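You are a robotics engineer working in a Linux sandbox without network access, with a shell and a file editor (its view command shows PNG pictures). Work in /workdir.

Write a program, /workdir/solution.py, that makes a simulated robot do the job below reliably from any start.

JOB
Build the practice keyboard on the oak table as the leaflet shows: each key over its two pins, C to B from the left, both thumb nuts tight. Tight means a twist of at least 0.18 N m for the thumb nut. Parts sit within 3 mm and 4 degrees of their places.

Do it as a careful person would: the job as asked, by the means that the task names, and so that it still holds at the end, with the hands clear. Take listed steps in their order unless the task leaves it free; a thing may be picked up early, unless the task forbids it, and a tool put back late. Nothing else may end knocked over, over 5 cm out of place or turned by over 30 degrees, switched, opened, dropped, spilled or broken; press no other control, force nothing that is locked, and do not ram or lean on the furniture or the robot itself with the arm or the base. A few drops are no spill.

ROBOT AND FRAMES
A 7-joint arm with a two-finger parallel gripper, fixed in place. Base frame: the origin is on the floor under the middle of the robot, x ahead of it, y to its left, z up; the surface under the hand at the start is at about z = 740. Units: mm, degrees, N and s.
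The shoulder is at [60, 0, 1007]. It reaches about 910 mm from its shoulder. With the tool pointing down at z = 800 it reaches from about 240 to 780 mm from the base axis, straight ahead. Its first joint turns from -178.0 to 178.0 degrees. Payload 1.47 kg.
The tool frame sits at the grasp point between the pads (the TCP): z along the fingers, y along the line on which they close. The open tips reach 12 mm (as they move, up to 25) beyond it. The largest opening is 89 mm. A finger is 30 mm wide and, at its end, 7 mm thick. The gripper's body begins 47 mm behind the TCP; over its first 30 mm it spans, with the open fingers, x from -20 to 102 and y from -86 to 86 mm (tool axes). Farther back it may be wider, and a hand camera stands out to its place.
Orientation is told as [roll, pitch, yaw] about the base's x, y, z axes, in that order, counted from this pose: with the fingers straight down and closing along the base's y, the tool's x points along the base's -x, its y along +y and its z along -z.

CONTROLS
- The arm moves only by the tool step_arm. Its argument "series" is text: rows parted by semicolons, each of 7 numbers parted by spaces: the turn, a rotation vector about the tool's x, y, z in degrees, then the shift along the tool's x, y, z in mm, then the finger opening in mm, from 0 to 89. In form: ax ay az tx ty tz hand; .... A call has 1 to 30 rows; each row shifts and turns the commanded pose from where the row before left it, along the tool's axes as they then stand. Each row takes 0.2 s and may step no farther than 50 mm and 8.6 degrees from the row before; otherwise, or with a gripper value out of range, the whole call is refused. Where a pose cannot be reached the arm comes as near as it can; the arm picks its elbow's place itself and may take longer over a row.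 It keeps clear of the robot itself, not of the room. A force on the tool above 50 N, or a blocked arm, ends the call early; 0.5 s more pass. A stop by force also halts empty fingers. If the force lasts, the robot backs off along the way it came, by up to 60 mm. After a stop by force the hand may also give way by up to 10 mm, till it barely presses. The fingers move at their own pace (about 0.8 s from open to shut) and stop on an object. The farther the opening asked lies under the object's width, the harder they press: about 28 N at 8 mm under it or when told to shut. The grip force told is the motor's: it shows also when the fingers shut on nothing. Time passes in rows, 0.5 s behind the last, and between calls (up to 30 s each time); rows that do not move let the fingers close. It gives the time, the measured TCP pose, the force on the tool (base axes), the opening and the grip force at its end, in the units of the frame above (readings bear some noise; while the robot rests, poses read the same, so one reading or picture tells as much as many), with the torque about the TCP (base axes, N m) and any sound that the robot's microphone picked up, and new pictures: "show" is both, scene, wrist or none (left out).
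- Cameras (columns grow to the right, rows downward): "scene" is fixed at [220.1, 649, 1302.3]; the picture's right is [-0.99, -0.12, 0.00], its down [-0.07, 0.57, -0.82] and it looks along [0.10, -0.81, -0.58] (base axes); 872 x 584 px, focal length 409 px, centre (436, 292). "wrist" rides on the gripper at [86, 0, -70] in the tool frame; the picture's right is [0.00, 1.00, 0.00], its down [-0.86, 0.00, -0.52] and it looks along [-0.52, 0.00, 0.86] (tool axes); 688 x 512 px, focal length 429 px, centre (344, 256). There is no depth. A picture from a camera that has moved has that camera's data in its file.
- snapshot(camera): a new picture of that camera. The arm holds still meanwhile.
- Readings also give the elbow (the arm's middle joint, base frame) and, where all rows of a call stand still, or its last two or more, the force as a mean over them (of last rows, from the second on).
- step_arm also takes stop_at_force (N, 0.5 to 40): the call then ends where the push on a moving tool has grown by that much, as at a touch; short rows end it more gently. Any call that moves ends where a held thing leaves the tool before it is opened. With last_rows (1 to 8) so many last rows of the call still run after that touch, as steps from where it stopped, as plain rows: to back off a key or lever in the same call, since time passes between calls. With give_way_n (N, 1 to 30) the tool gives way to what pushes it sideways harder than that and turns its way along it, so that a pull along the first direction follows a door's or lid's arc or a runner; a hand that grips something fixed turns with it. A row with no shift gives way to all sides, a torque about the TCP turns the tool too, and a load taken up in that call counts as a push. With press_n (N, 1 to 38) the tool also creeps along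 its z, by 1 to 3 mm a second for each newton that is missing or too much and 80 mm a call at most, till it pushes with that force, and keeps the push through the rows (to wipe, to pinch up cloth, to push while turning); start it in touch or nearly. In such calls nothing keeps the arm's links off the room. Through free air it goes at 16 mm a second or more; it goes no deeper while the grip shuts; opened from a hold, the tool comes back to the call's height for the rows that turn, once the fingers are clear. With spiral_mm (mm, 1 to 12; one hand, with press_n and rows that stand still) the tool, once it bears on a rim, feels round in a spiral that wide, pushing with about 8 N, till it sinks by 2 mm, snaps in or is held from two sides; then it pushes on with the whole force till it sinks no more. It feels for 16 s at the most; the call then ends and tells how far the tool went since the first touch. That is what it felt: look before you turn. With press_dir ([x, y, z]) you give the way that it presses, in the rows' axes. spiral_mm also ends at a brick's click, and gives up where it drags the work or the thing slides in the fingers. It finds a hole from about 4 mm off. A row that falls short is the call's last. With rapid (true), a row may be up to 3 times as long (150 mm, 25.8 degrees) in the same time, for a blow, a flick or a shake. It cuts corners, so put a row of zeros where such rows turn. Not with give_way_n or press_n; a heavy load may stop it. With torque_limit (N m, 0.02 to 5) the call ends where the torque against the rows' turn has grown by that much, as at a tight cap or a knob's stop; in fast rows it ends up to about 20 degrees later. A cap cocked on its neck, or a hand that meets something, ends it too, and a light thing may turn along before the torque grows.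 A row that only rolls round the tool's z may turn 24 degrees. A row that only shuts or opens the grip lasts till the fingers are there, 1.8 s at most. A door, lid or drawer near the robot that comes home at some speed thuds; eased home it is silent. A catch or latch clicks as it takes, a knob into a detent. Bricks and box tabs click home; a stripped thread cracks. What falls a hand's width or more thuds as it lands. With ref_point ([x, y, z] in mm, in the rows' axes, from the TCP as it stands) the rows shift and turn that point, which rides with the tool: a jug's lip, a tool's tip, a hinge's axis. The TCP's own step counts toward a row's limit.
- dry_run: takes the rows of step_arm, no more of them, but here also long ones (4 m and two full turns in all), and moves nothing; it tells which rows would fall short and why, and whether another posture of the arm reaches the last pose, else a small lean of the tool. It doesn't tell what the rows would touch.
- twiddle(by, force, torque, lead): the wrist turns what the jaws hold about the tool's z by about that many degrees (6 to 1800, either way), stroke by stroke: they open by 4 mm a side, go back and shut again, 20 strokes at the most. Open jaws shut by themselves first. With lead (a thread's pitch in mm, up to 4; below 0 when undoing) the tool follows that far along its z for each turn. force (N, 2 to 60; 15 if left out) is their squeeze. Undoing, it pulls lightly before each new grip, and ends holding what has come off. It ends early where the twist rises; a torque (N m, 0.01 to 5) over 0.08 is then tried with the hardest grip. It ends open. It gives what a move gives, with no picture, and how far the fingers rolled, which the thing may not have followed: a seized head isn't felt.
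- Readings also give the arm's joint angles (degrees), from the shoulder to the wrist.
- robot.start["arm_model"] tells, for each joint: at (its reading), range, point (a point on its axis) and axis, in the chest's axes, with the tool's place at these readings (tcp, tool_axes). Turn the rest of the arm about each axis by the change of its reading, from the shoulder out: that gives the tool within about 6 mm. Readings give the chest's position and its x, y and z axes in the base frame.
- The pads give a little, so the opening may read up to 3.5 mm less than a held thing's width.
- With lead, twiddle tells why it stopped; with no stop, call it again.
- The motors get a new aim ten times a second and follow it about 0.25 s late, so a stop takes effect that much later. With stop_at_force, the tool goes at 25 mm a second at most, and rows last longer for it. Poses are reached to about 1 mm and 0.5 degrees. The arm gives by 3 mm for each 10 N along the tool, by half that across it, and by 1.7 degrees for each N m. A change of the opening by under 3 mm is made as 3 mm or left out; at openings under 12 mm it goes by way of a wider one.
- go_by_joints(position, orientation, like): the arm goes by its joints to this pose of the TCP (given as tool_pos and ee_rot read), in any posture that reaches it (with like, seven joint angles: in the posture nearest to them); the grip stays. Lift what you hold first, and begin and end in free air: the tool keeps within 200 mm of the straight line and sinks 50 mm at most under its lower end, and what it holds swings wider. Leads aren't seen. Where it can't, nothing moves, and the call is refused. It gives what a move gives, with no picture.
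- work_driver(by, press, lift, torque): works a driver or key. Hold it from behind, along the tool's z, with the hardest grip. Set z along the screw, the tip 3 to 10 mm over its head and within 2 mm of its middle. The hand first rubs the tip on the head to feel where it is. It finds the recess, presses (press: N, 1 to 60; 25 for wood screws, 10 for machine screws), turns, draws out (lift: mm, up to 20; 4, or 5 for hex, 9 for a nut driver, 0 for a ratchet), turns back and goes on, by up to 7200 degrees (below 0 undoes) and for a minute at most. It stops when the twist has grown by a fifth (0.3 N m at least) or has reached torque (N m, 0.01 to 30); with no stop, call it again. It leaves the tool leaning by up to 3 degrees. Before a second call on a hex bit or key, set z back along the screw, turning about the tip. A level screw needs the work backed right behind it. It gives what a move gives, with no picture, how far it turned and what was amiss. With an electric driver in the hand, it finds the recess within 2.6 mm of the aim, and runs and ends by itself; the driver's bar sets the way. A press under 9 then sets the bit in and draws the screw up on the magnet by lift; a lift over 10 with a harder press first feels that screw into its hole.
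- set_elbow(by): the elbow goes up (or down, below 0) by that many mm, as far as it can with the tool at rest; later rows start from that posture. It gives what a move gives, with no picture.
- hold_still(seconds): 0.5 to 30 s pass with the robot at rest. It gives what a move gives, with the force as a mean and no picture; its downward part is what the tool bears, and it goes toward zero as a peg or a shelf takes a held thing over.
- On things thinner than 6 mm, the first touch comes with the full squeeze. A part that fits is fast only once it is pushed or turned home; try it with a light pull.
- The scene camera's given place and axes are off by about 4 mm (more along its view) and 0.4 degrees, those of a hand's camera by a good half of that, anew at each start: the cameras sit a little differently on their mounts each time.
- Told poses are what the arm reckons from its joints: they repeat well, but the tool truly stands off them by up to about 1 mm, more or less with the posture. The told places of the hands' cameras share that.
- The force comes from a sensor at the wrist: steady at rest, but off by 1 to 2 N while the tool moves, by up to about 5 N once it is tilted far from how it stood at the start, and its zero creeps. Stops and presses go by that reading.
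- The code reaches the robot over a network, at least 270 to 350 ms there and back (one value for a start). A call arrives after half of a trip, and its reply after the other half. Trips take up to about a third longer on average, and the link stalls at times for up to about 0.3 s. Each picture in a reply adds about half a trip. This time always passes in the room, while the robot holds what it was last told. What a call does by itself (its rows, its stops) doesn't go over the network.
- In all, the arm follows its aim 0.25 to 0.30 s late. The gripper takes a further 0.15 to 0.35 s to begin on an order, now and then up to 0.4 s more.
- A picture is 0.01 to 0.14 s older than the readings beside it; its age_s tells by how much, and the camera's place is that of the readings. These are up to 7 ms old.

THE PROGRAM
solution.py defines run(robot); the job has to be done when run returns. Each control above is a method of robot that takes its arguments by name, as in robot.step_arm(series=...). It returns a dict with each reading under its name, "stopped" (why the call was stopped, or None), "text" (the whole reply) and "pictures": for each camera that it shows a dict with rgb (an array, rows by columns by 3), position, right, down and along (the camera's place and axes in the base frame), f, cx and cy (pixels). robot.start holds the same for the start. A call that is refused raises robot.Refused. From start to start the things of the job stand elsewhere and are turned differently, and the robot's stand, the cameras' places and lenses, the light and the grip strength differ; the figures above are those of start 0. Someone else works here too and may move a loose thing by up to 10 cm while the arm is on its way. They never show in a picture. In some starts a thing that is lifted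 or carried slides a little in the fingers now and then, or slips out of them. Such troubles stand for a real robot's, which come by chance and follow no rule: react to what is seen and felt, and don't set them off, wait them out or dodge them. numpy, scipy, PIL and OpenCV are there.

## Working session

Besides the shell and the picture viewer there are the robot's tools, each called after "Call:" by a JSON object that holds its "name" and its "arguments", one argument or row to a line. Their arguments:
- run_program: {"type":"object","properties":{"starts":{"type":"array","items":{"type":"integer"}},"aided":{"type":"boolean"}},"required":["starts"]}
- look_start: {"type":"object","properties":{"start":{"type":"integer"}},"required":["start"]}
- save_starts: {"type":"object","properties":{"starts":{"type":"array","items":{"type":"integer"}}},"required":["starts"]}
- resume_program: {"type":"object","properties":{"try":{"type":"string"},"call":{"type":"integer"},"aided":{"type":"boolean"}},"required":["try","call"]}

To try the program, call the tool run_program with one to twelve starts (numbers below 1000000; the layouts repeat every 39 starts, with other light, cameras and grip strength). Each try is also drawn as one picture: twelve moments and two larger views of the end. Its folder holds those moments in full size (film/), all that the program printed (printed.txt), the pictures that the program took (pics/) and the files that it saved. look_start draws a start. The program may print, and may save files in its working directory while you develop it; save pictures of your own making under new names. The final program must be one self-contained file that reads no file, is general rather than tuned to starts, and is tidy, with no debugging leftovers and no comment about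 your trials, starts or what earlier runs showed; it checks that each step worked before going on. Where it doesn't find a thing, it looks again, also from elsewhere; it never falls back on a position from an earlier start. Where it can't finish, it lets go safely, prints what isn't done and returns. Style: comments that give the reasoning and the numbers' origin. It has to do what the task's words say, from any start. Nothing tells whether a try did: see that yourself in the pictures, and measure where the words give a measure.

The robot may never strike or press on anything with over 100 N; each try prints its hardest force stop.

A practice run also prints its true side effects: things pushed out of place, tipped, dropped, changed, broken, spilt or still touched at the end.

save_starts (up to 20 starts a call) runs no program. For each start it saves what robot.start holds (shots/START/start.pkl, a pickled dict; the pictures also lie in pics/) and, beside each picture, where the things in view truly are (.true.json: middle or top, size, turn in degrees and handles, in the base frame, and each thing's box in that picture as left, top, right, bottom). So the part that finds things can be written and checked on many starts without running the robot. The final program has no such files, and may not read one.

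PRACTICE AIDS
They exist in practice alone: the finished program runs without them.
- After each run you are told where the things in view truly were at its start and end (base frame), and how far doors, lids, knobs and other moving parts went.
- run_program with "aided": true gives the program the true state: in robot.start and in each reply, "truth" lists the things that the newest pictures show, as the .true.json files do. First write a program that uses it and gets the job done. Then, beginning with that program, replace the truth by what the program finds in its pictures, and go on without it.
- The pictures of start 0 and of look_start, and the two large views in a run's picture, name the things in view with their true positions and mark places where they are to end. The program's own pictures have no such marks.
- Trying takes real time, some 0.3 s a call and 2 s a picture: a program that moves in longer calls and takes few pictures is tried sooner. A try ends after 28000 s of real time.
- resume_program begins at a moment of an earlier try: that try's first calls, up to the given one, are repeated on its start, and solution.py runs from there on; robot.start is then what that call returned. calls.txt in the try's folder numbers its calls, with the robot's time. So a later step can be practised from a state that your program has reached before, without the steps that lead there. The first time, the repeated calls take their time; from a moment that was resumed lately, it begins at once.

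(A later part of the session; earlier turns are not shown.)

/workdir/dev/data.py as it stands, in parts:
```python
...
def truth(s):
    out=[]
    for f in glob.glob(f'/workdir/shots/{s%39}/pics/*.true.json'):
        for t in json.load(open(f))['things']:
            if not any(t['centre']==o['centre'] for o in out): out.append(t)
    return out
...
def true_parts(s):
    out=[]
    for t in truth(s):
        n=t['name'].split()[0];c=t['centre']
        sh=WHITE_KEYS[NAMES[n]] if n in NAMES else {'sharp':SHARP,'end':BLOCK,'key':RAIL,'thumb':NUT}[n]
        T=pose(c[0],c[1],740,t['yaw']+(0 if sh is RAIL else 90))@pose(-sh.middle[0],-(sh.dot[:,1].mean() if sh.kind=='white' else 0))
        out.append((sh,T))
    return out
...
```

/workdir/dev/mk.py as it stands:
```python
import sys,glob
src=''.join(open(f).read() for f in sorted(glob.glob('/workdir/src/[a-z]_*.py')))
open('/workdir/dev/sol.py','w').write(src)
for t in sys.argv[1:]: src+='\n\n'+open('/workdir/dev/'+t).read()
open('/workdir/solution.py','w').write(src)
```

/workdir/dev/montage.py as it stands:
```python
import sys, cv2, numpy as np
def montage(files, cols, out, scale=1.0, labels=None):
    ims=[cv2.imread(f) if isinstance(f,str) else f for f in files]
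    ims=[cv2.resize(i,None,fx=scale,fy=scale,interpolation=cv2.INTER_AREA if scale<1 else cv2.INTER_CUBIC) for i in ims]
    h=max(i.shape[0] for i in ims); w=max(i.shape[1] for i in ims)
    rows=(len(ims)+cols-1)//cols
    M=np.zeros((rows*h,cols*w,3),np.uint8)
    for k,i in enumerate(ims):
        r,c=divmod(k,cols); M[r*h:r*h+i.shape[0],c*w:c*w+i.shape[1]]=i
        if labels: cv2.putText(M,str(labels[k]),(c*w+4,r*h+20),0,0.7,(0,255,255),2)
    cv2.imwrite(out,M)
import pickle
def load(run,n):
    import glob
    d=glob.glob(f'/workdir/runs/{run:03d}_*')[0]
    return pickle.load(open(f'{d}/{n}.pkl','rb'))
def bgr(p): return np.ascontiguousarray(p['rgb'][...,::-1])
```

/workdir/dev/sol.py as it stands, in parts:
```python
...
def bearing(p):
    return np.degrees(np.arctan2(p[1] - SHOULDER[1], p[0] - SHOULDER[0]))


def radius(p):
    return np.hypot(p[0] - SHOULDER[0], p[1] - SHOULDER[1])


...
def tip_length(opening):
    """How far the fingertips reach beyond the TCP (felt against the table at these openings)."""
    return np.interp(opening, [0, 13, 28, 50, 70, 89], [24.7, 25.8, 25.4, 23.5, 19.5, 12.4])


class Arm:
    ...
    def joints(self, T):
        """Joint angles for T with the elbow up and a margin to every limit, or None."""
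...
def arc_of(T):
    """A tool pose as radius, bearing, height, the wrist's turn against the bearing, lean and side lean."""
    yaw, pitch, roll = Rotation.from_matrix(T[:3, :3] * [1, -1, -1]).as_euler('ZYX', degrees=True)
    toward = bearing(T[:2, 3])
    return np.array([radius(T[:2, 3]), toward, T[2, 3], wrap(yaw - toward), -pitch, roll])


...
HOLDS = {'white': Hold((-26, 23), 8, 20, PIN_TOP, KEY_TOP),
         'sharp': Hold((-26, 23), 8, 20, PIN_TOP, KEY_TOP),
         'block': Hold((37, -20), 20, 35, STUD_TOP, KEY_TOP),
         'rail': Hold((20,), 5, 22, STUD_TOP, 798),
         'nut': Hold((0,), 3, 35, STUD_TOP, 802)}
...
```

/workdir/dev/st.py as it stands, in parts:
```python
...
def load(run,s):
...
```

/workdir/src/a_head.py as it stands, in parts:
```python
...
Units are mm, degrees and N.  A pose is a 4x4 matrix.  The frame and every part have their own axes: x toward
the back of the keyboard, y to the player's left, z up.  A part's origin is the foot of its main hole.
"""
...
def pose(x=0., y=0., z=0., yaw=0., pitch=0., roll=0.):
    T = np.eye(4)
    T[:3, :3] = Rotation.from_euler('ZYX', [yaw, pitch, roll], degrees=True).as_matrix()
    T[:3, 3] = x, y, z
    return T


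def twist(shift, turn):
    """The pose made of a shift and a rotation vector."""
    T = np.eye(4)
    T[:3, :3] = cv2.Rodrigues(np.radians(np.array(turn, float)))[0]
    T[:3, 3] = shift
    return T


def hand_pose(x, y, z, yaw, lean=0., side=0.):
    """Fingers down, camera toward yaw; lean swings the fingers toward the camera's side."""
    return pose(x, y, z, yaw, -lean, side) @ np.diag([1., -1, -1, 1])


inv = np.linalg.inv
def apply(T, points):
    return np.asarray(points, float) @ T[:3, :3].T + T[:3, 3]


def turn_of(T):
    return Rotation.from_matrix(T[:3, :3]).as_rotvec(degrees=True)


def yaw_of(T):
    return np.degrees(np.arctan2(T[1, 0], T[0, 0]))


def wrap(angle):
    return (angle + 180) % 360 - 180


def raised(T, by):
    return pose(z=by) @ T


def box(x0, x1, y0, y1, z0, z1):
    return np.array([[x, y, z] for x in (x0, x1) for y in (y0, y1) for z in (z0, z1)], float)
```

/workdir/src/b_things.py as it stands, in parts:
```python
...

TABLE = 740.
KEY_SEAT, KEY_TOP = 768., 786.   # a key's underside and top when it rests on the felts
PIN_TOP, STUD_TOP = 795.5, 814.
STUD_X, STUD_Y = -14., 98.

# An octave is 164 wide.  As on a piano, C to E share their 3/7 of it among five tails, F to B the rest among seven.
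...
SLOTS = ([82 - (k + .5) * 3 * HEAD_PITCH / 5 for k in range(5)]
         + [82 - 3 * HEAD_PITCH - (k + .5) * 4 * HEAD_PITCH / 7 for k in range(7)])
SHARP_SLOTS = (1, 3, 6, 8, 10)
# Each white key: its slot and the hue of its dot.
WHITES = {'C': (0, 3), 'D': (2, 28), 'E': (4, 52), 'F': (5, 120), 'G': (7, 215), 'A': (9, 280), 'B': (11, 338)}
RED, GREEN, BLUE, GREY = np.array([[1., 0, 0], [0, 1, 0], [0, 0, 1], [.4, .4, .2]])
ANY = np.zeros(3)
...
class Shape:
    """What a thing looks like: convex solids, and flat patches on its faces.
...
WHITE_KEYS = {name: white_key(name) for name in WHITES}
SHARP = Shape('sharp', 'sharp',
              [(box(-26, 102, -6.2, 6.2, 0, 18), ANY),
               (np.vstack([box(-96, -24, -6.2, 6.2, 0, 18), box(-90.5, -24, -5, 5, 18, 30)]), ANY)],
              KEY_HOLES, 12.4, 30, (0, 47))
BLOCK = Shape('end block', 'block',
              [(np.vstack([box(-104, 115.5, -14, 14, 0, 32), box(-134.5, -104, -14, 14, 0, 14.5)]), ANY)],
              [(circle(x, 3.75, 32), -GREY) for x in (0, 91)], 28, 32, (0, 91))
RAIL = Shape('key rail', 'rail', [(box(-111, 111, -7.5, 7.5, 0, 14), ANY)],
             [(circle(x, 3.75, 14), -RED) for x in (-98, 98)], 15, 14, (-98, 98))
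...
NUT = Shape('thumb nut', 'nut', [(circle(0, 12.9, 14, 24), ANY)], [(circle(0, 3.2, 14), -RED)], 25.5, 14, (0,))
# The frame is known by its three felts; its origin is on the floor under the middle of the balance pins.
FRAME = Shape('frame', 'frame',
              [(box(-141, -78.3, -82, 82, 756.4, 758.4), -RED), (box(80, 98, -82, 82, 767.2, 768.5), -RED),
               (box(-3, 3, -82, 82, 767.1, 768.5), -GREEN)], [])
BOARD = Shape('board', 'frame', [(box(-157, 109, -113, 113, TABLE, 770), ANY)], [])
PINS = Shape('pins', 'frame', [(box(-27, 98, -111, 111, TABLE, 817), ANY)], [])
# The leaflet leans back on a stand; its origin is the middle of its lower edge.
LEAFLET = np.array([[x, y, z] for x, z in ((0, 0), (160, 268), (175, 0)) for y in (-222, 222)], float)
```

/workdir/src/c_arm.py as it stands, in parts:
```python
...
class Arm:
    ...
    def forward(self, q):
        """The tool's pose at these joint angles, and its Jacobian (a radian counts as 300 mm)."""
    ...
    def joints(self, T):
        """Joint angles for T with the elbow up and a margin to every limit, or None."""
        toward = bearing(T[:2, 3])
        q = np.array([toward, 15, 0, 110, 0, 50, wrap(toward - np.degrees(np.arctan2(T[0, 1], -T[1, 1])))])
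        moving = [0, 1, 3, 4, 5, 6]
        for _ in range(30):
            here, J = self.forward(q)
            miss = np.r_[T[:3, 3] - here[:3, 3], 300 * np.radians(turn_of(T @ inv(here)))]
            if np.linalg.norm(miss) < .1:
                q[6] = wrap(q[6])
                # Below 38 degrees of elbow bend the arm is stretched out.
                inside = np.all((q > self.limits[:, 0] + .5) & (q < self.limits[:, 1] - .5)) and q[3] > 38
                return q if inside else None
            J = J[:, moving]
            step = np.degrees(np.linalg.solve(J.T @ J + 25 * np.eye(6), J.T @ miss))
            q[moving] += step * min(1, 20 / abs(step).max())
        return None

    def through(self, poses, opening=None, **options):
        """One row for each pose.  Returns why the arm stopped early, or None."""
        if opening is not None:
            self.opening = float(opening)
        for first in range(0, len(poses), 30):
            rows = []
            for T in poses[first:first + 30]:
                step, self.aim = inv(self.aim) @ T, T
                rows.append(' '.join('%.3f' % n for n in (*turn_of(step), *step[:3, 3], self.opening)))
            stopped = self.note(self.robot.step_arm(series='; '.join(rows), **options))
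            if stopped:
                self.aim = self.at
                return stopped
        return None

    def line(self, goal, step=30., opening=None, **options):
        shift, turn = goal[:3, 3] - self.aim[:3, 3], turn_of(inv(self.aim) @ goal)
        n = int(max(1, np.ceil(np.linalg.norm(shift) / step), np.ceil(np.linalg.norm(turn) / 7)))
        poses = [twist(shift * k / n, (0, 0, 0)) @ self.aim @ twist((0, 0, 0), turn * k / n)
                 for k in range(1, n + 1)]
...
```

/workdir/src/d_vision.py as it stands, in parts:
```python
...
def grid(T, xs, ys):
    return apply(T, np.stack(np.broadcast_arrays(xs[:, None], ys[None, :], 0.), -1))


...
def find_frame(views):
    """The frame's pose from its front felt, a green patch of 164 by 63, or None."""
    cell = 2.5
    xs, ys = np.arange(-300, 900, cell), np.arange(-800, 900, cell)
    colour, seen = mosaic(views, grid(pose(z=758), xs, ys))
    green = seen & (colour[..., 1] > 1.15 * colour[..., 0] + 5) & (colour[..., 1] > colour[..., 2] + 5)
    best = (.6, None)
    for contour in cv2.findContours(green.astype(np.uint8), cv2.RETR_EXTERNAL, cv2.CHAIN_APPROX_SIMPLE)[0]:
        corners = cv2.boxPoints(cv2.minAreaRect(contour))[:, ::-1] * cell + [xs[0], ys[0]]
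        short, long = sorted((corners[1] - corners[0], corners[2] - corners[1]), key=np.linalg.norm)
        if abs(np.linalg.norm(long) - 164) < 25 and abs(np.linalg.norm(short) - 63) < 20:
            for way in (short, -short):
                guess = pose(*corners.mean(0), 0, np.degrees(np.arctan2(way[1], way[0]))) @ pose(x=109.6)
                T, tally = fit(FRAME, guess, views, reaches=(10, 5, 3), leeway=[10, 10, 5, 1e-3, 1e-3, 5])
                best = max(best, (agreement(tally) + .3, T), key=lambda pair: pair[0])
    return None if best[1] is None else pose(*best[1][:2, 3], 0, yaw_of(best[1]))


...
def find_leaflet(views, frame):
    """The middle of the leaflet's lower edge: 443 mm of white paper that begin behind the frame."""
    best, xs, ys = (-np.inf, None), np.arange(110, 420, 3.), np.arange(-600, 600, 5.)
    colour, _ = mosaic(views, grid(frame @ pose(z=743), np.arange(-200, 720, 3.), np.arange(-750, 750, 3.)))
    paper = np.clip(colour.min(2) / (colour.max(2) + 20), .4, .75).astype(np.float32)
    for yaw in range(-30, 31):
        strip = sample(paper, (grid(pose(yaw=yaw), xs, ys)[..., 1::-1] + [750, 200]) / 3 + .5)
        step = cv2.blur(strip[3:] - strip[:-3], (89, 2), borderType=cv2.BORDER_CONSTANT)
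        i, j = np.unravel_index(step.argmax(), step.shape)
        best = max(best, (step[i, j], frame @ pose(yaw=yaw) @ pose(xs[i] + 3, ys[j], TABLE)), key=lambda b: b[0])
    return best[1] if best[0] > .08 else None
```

```bash
cd /workdir/dev; cat > far2.py <<'E'
from data import *
import sys
st=pickle.load(open('/workdir/shots/0/start.pkl','rb'))
class R: start=st
arm=Arm(R)
def grips(sh):
    if sh.kind=='white': y=sh.dot[:,1].mean();return [(-138,y,22.5),(-80,0,12.4),(92,0,12.4)]
    return [(sh.front+10,0,sh.width),(sh.back-10,0,sh.width)]
def gp(x,y,w,turn,lean,side):
    T=hand_pose(0,0,0,turn,lean,side);o=w+10;tip=tip_length(o)
    low=apply(T,box(-15,15,-o/2-7,o/2+7,tip,tip))[:,2].min();c=apply(T,[0,0,tip-4])
    return pose(x-c[0],y-c[1],2-low)@T
for s in range(39):
    for sh,P in true_parts(s):
        ok=False
        for x in HOLDS[sh.kind].places:
            for turn in {'rail':(0,180),'nut':(0,90,180,270)}.get(sh.kind,(0,)):
                T=P@pose(yaw=turn)@hand_pose(x,0,33,0)
                ok|=abs(arc_of(T)[3])<168 and arm.joints(T) is not None and arm.joints(raised(T,96)) is not None
        if ok: continue
        res=[]
        for g in grips(sh):
            b=None
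            for side in range(0,41,5):
                for lean in (0,15,30,45,55):
                    for turn in (0,180):
                        for sg in (1,-1):
                            T=P@gp(*g,turn,lean,sg*side)
                            if b is None and arm.joints(T) is not None: b=(side,lean)
                if b: break
            p=apply(P,[g[0],g[1],0]);res.append(f'x{g[0]:.0f}:r{radius(p):.0f},psi{abs(wrap(2*(bearing(p)-yaw_of(P))))/2:.0f},{b}' if b else '')
        m=apply(P,sh.middle);print(s,sh.name,m[:2].round(),'rel%.0f'%wrap(yaw_of(P)-bearing(m)),*res)
E
time python far2.py
```

```text
1 D key [669. 419.] rel47 x-138:r667,psi55,(0, 0) x-80:r702,psi51,(0, 0) x92:r822,psi42,(0, 45)
6 D key [349. 802.] rel-107  x-80:r871,psi69,(35, 45) x92:r826,psi80,(25, 15)
7 D key [350. 673.] rel74 x-138:r710,psi83,(0, 0) x-80:r720,psi79,(0, 15) x92:r772,psi66,(5, 30)
7 end block [739. 254.] rel-68 x-124:r689,psi76,(0, 0) x106:r776,psi60,(0, 45)
9 D key [332. 777.] rel-125  x-80:r857,psi52,(15, 55) x92:r764,psi62,(0, 30)
11 D key [283. 829.] rel-179   x92:r743,psi1,(0, 15)
12 D key [730. 323.] rel-175 x-138:r858,psi5,(0, 45) x-80:r800,psi5,(0, 30) x92:r629,psi6,(0, 0)
13 D key [336. 805.] rel174   x92:r736,psi7,(0, 15)
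13 A key [208. 699.] rel54 x-138:r652,psi62,(0, 0) x-80:r683,psi58,(0, 0) x92:r788,psi47,(0, 30)
14 D key [378. 766.] rel-69 x-138:r796,psi77,(15, 30) x-80:r811,psi73,(20, 15) x92:r877,psi62,(35, 45)
14 end block [742. 265.] rel102 x-124:r763,psi70,(5, 30) x106:r717,psi87,(0, 0)
15 D key [326. 820.] rel-160   x92:r755,psi23,(0, 15)
17 D key [380. 774.] rel71 x-138:r808,psi79,(20, 15) x-80:r821,psi75,(20, 30) x92:r881,psi64,(40, 30)
17 A key [341. 710.] rel68 x-138:r726,psi76,(0, 15) x-80:r744,psi72,(0, 30) x92:r815,psi60,(10, 45)
17 end block [760. 315.] rel-70 x-124:r737,psi79,(5, 0) x106:r814,psi63,(10, 45)
18 D key [347. 745.] rel61 x-138:r750,psi69,(0, 30) x-80:r773,psi65,(0, 55) x92:r860,psi54,(20, 45)
18 A key [305. 675.] rel65 x-138:r676,psi74,(0, 0) x-80:r696,psi69,(0, 0) x92:r774,psi57,(0, 30)
18 end block [745. 274.] rel-72 x-124:r710,psi81,(0, 0) x106:r781,psi64,(5, 30)
23 D key [313. 680.] rel69 x-138:r694,psi78,(0, 0) x-80:r708,psi74,(0, 0) x92:r774,psi61,(0, 45)
23 end block [742. 261.] rel-71 x-124:r701,psi80,(0, 0) x106:r775,psi63,(0, 45)
26 D key [711. 477.] rel-129 x-138:r884,psi45,(35, 45) x-80:r844,psi48,(10, 45) x92:r740,psi58,(0, 15)
27 D key [338. 696.] rel67 x-138:r712,psi75,(0, 0) x-80:r729,psi71,(0, 15) x92:r802,psi59,(5, 45)
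27 end block [730. 325.] rel-64 x-124:r702,psi72,(0, 0) x106:r802,psi56,(5, 45)
29 D key [771. 391.] rel160  x-80:r865,psi19,(0, 45) x92:r704,psi23,(0, 0)
33 D key [355. 789.] rel-123  x-80:r875,psi53,(30, 45) x92:r785,psi64,(5, 30)
33 end block [839. 384.] rel-149  x106:r772,psi35,(0, 15)
35 end block [ 738. -403.] rel25 x-124:r686,psi29,(0, 0) 
36 D key [357. 746.] rel67 x-138:r765,psi75,(10, 15) x-80:r782,psi71,(10, 30) x92:r855,psi60,(20, 55)
36 A key [285. 732.] rel54 x-138:r703,psi62,(0, 0) x-80:r734,psi58,(0, 15) x92:r839,psi48,(5, 55)
36 end block [723. 344.] rel-98 x-124:r772,psi73,(10, 15) x106:r739,psi90,(5, 0)
real	0m27.910s
user	0m28.066s
sys	0m0.040s
```

```bash
cd /workdir/dev; python -c "
from data import *
import collections
print(collections.Counter((t['name'].split()[-1],t['centre'][2]) for s in range(39) for t in truth(s)))
print(set(tuple(np.round(pickle.load(open(f'/workdir/shots/{s}/start.pkl','rb'))['chest position'])) for s in range(39)))
st=pickle.load(open('/workdir/shots/0/start.pkl','rb'));print(st.keys());print(st['arm_model']['range'])
"; grep -m2 -i "joints allow" ../runs/008_start1/trace.txt | cut -c150-600;  grep -m1 -i "stopped" ../runs/008_start1/trace.txt | cut -c130-700; head -28 ../runs/008_start1/trace.txt | grep -v snapshot | cut -c1-170
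```

```text
Counter({('key', 749.0): 273, ('key', 755.0): 195, ('block', 756.0): 78, ('rail', 747.0): 39, ('nut', 747.0): 39})
{(np.float64(-0.0), np.float64(-0.0), np.float64(1007.0))}
dict_keys(['stopped', 'text', 't', 'tool_pos', 'ee_rot', 'wrist_force', 'moment', 'width', 'grasp_force', 'joint angles', 'elbow', 'chest position', 'chest axes', 'pictures', 'arm_model'])
[[-175.0, 175.0], [-116.0, 118.0], [-175.0, 175.0], [-3.0, 181.0], [-175.0, 175.0], [-95.0, 178.0], [-175.0, 175.0]]
-6 47 29  stopped in row 5: the force on the tool changed by as much as was asked; the commanded pose now lies on the row's line, as far along as the tool got
#1 t6  travel<overlook<survey (414.20 94.50 1015.60 | 14.70 -21.90 0.10) F 0.6 0.2 0.0 M -0.03 0.08 0.02 w 88.9 0.0 q 8 -39 5 150 5 47 -4 
#3 t11  travel<overlook<survey (115.91 -421.74 1064.60 | -27.68 -30.80 0.00) F 0.2 -0.8 -0.3 M 0.09 0.01 0.05 w 88.9 0.0 q -16 12 -11 98 4 39 -2 
#5 t14  travel<overlook<survey (191.13 -113.71 1065.10 | 0.12 -31.10 0.20) F 0.8 -0.1 -0.5 M 0.01 0.05 0.03 w 88.9 0.0 q 0 11 0 98 0 38 0 
#7 t18  travel<overlook<survey (113.44 192.57 1065.40 | 28.32 -30.90 -0.10) F 0.9 0.2 -0.1 M -0.02 0.1 0.05 w 88.9 0.0 q 16 12 13 98 -4 39 3 
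#9 t22  travel<overlook<survey (-99.11 425.93 1065.70 | 56.12 -31.00 0.00) F 0.9 0.2 -0.3 M -0.01 0.09 0.07 w 88.9 0.2 q 33 13 26 97 -9 39 6 
#11 t25  travel<overlook<survey (-359.51 204.11 1006.00 | 72.32 -22.20 0.10) F 0.5 0.4 -0.2 M -0.05 0.06 0.04 w 88.9 0.0 q 49 -49 20 154 22 51 -17 
#13 t28  travel<overlook<survey (-216.45 114.10 1005.30 | 43.22 -22.10 0.00) F 0.5 0.2 -0.2 M -0.02 0.05 0.03 w 88.9 0.1 q 29 -47 12 155 14 49 -10 
#15 t31  travel<overlook<survey (-134.98 -34.30 1005.80 | 14.22 -22.10 0.10) F 0.6 -0.2 -0.3 M 0.03 0.07 0.03 w 88.9 0.0 q 9 -46 4 155 5 48 -4 
#17 t34  travel<overlook<survey (-136.12 -202.90 1004.70 | -14.98 -22.00 0.30) F 0.5 -0.4 -0.2 M 0.05 0.06 0.03 w 88.9 0.1 q -11 -46 -3 155 -2 48 2 
#19 t36  travel<overlook<survey (-218.04 -349.79 1004.60 | -43.78 -21.90 -0.10) F 0.1 -0.5 -0.1 M 0.07 0.03 0.03 w 88.9 0.1 q -23 -48 -17 155 -19 50 15 
#21 t41  travel<calibrate<survey (-30.31 -20.02 918.20 | -99.98 0.00 -0.10) F 0.3 -0.2 0.0 M 0.02 0.04 0.0 w 88.9 0.2 q -10 -2 23 127 1 54 111 
#23 t48  travel<calibrate<survey (-30.01 20.08 918.50 | 100.22 0.00 0.10) F 0.1 -0.1 -0.2 M 0.01 0.01 0.0 w 88.9 0.0 q -4 0 22 125 0 54 -82 
#25 t53  travel<calibrate<survey (0.11 45.03 858.50 | 0.12 0.10 0.10) F -0.1 -0.1 -0.7 M 0.01 -0.01 0.0 w 88.9 0.1 q 3 12 16 121 -4 46 22 
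#27 t55  travel<calibrate<survey (-0.03 -44.37 858.20 | 0.22 0.10 0.20) F 0.1 -0.1 0.1 M 0.01 0.02 0.0 w 88.9 0.0 q -3 8 12 126 -2 45 10 
```

```bash
cd /workdir/dev; python -c "
from data import *
import re
for s in range(39):
    st=pickle.load(open(f'/workdir/shots/{s}/start.pkl','rb'));p=np.array(st['pictures']['scene']['position'])
    print(s,p.round(),'r%.0f b%.0f'%(radius(p),bearing(p)),np.round(st['tool_pos']),end=' | ' if s%2==0 else '\n')
print(np.round(st['arm_model']['point']),st['arm_model']['at'])
"; python -c "
import cv2
from montage import *
montage([f'/workdir/shots/{s}/pics/000_scene.png' for s in (6,17,33,35)],2,'/workdir/view/m1.png',0.8,labels=(6,17,33,35))"
```

```text
0 [ 220.  649. 1302.] r668 b76 [ 309. -374. 1027.] | 1 [  50.  500. 1462.] r500 b91 [ 372.  228. 1072.]
2 [  50.  500. 1462.] r500 b91 [ 391.   -2. 1064.] | 3 [  51. -499. 1302.] r499 b-91 [ 474.   82. 1089.]
4 [  51.  500. 1462.] r500 b91 [ 457.   72. 1025.] | 5 [ 220. -499. 1302.] r524 b-72 [ 423.  326. 1072.]
6 [ 400. -499. 1462.] r604 b-56 [450. 287. 995.] | 7 [ 400. -499. 1302.] r604 b-56 [ 384.  258. 1054.]
8 [  51.  650. 1462.] r650 b91 [ 374.  183. 1076.] | 9 [ 400.  500. 1462.] r604 b56 [ 69. 464. 991.]
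10 [ 220.  650. 1302.] r669 b76 [ 405.  223. 1066.] | 11 [ 400. -499. 1302.] r604 b-56 [ 204.  471. 1046.]
12 [  51.  500. 1462.] r500 b91 [ 337. -344. 1057.] | 13 [ 400.  500. 1462.] r604 b56 [ 348.  160. 1019.]
14 [ 400.  650. 1462.] r733 b62 [ 398.  137. 1036.] | 15 [ 220.  500. 1302.] r525 b72 [ 440.  256. 1056.]
16 [  50. -649. 1302.] r649 b-91 [ 232.  288. 1065.] | 17 [  50.  650. 1302.] r650 b91 [ 419.   71. 1045.]
18 [ 400.  500. 1462.] r605 b56 [ 400.  176. 1067.] | 19 [  50.  499. 1462.] r499 b91 [ 439.   19. 1060.]
20 [ 221.  649. 1302.] r669 b76 [460.  44. 990.] | 21 [ 221.  499. 1302.] r525 b72 [ 448. -116. 1045.]
22 [  50.  649. 1302.] r649 b91 [ 423.   91. 1038.] | 23 [ 400. -649. 1462.] r733 b-62 [ 371.  125. 1091.]
24 [  50. -499. 1302.] r499 b-91 [ 411. -210. 1078.] | 25 [ 400.  649. 1302.] r733 b62 [ 452.  -99. 1046.]
26 [ 220. -649. 1302.] r668 b-76 [ 405.   38. 1040.] | 27 [ 400.  500. 1462.] r604 b56 [ 356.  124. 1092.]
28 [  50. -649. 1462.] r649 b-91 [ 424. -185. 1007.] | 29 [  53.  498. 1300.] r499 b91 [453.  98. 990.]
30 [  50.  500. 1462.] r500 b91 [ 392. -357. 1002.] | 31 [  50. -499. 1302.] r499 b-91 [ 338. -393. 1049.]
32 [  50. -649. 1462.] r649 b-91 [ 444.  127. 1000.] | 33 [ 220.  500. 1462.] r525 b72 [ 502.   15. 1044.]
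34 [  50. -649. 1462.] r649 b-91 [473. 210. 988.] | 35 [ 220.  649. 1302.] r668 b76 [ 336. -328.  991.]
36 [  51.  650. 1302.] r650 b91 [ 456.   76. 1037.] | 37 [  51. -499. 1302.] r499 b-91 [ 322.  282. 1023.]
38 [ 221. -500. 1302.] r525 b-72 [ 408.  218. 1046.] | [[ 60.   0.   0.]
 [ 60.   0.   0.]
 [ 22. -64. 283.]
 [ 64. -35. 296.]
 [347. 172. 286.]
 [347. 172. 286.]
 [408. 218. 189.]] [58.99, -14.68, -23.72, 117.76, -6.02, 75.76, -142.6]
```

View /workdir/view/m1.png

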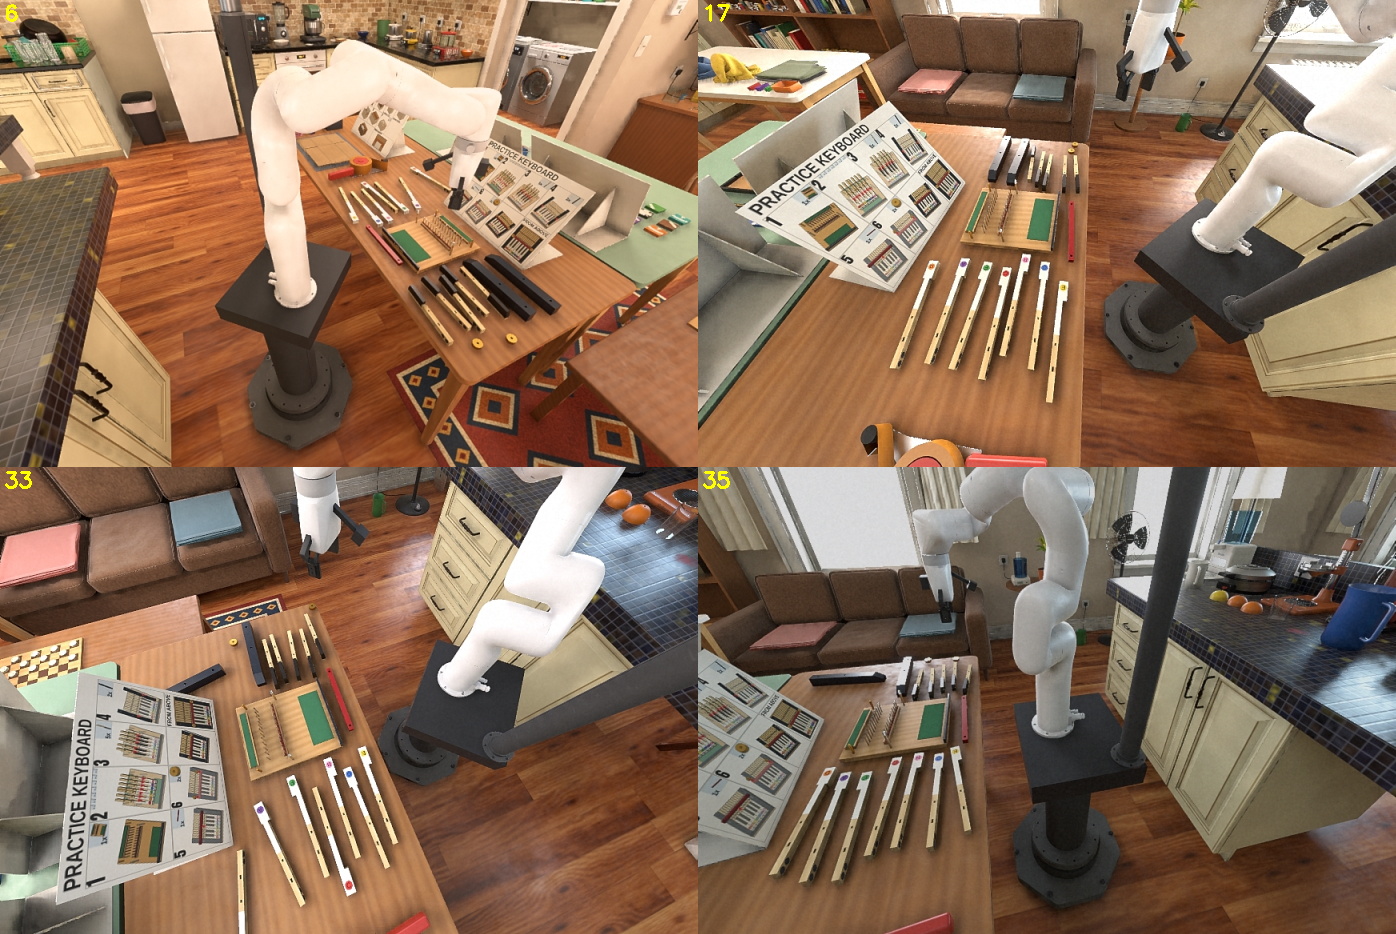

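```bash
cd /workdir/src; python - <<'E'
import re
def sub(f,a,b,n=1):
    s=open(f).read();assert a in s,(f,a);open(f,'w').write(s.replace(a,b) if n==0 else s.replace(a,b,n))
sub('a_head.py',"the back of the keyboard, y to the player's left, z up.  A part's origin is the foot of its main hole.","the back of the keyboard, y to the player's left, z up.  A part's origin is the foot of its main hole; the\nframe's is on the table, under the middle of the row of balance pins.")
sub('b_things.py',"""TABLE = 740.
KEY_SEAT, KEY_TOP = 768., 786.   # a key's underside and top when it rests on the felts
PIN_TOP, STUD_TOP = 795.5, 814.
""","""TABLE = 740.
# Heights over the table: where the keys, blocks, rail and nuts come to rest, and the tops of pins and studs.
KEY_SEAT, BLOCK_SEAT, RAIL_SEAT, NUT_SEAT = 29., 17., 49., 63.
KEY_TOP, PIN_TOP, STUD_TOP = 47., 56.2, 74.7
""")
sub('b_things.py',"""# The frame is known by its three felts; its origin is on the floor under the middle of the balance pins.
FRAME = Shape('frame', 'frame',
              [(box(-141, -78.3, -82, 82, 756.4, 758.4), -RED), (box(80, 98, -82, 82, 767.2, 768.5), -RED),
               (box(-3, 3, -82, 82, 767.1, 768.5), -GREEN)], [])
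BOARD = Shape('board', 'frame', [(box(-157, 109, -113, 113, TABLE, 770), ANY)], [])
PINS = Shape('pins', 'frame', [(box(-27, 98, -111, 111, TABLE, 817), ANY)], [])
""","""# The frame is known by its three felts.  BOARD and PINS enclose it with all that will be on it.
FRAME = Shape('frame', 'frame',
              [(box(-141, -78.3, -82, 82, 17, 19), -RED), (box(80, 98, -82, 82, 27.7, 29), -RED),
               (box(-3, 3, -82, 82, 27.6, 29), -GREEN)], [])
BOARD = Shape('board', 'frame', [(box(-157, 109, -113, 113, 0, 30), ANY)], [])
PINS = Shape('pins', 'frame', [(box(-27, 98, -111, 111, 0, 77), ANY)], [])
""")
open('b_things.py','a').write('''SIDES = {'left': STUD_Y, 'right': -STUD_Y}
Place = namedtuple('Place', 'name shape pose')
# The leaflet's steps 2 to 6; its step 1 is the frame, which lies ready.
STEPS = [[Place(name + ' key', WHITE_KEYS[name], pose(0, SLOTS[slot], KEY_SEAT)) for name, (slot, _) in WHITES.items()],
         [Place(name + ' sharp', SHARP, pose(0, SLOTS[WHITES[name][0] + 1], KEY_SEAT)) for name in 'CDFGA'],
         [Place(side + ' end block', BLOCK, pose(STUD_X, y, BLOCK_SEAT)) for side, y in SIDES.items()],
         [Place('key rail', RAIL, pose(STUD_X, 0, RAIL_SEAT, 90))],
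         [Place(side + ' thumb nut', NUT, pose(STUD_X, y, NUT_SEAT)) for side, y in SIDES.items()]]


''')
sub('b_things.py',"for y in (-222, 222)], float)\n\n\nSIDES","for y in (-222, 222)], float)\n\nSIDES")
sub('b_things.py',"SHARP_SLOTS = (1, 3, 6, 8, 10)\n","")
sub('d_vision.py',"grid(pose(z=758), xs, ys)","grid(pose(z=TABLE + 19), xs, ys)")
sub('d_vision.py',"guess = pose(*corners.mean(0), 0, np","guess = pose(*corners.mean(0), TABLE, np")
sub('d_vision.py',"pose(*best[1][:2, 3], 0, yaw_of(best[1]))","pose(*best[1][:2, 3], TABLE, yaw_of(best[1]))")
sub('d_vision.py',"frame @ pose(z=743)","frame @ pose(z=3)")
sub('d_vision.py',"pose(xs[i] + 3, ys[j], TABLE))","pose(xs[i] + 3, ys[j]))")
sub('c_arm.py','''            if stopped:
                self.aim = self.at
                return stopped
        return None
''','''            if stopped:
                self.aim = self.at
                return stopped
        # Rows are relative, so the pose they start from is only reckoned.  The measured pose corrects it, but
        # just in part, since the joints stick by about 0.5 mm and 0.3 degrees.
        miss = inv(self.aim) @ self.at
        self.aim = self.aim @ twist(.6 * miss[:3, 3], .4 * turn_of(miss))
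        return None
''')
sub('c_arm.py','''        toward = bearing(T[:2, 3])
        q = np''','''        if np.linalg.norm(apply(T, [0, 0, -270]) - self.pivots[1]) > 760:   # the wrist is hopelessly far
            return None
        toward = bearing(T[:2, 3])
        q = np''')
E
cd ../dev; python mk.py; python -c "
from data import *
st=pickle.load(open('/workdir/shots/0/start.pkl','rb'))
class R: start=st
a=Arm(R);print(apply(inv(a.home),a.pivots[4:]).round())
rng=np.random.default_rng(0);m=0
for k in range(3000):
    q=np.array([0,60,0,38,rng.uniform(-175,175),rng.uniform(-95,120),0]);T=a.forward(q)[0];m=max(m,np.linalg.norm(apply(T,[0,0,-270])-a.pivots[1]))
print(m)"
```

```text
[[  42.   63. -247.]
 [  42.   63. -247.]
 [   0.    0. -150.]]
722.6903614522671
```

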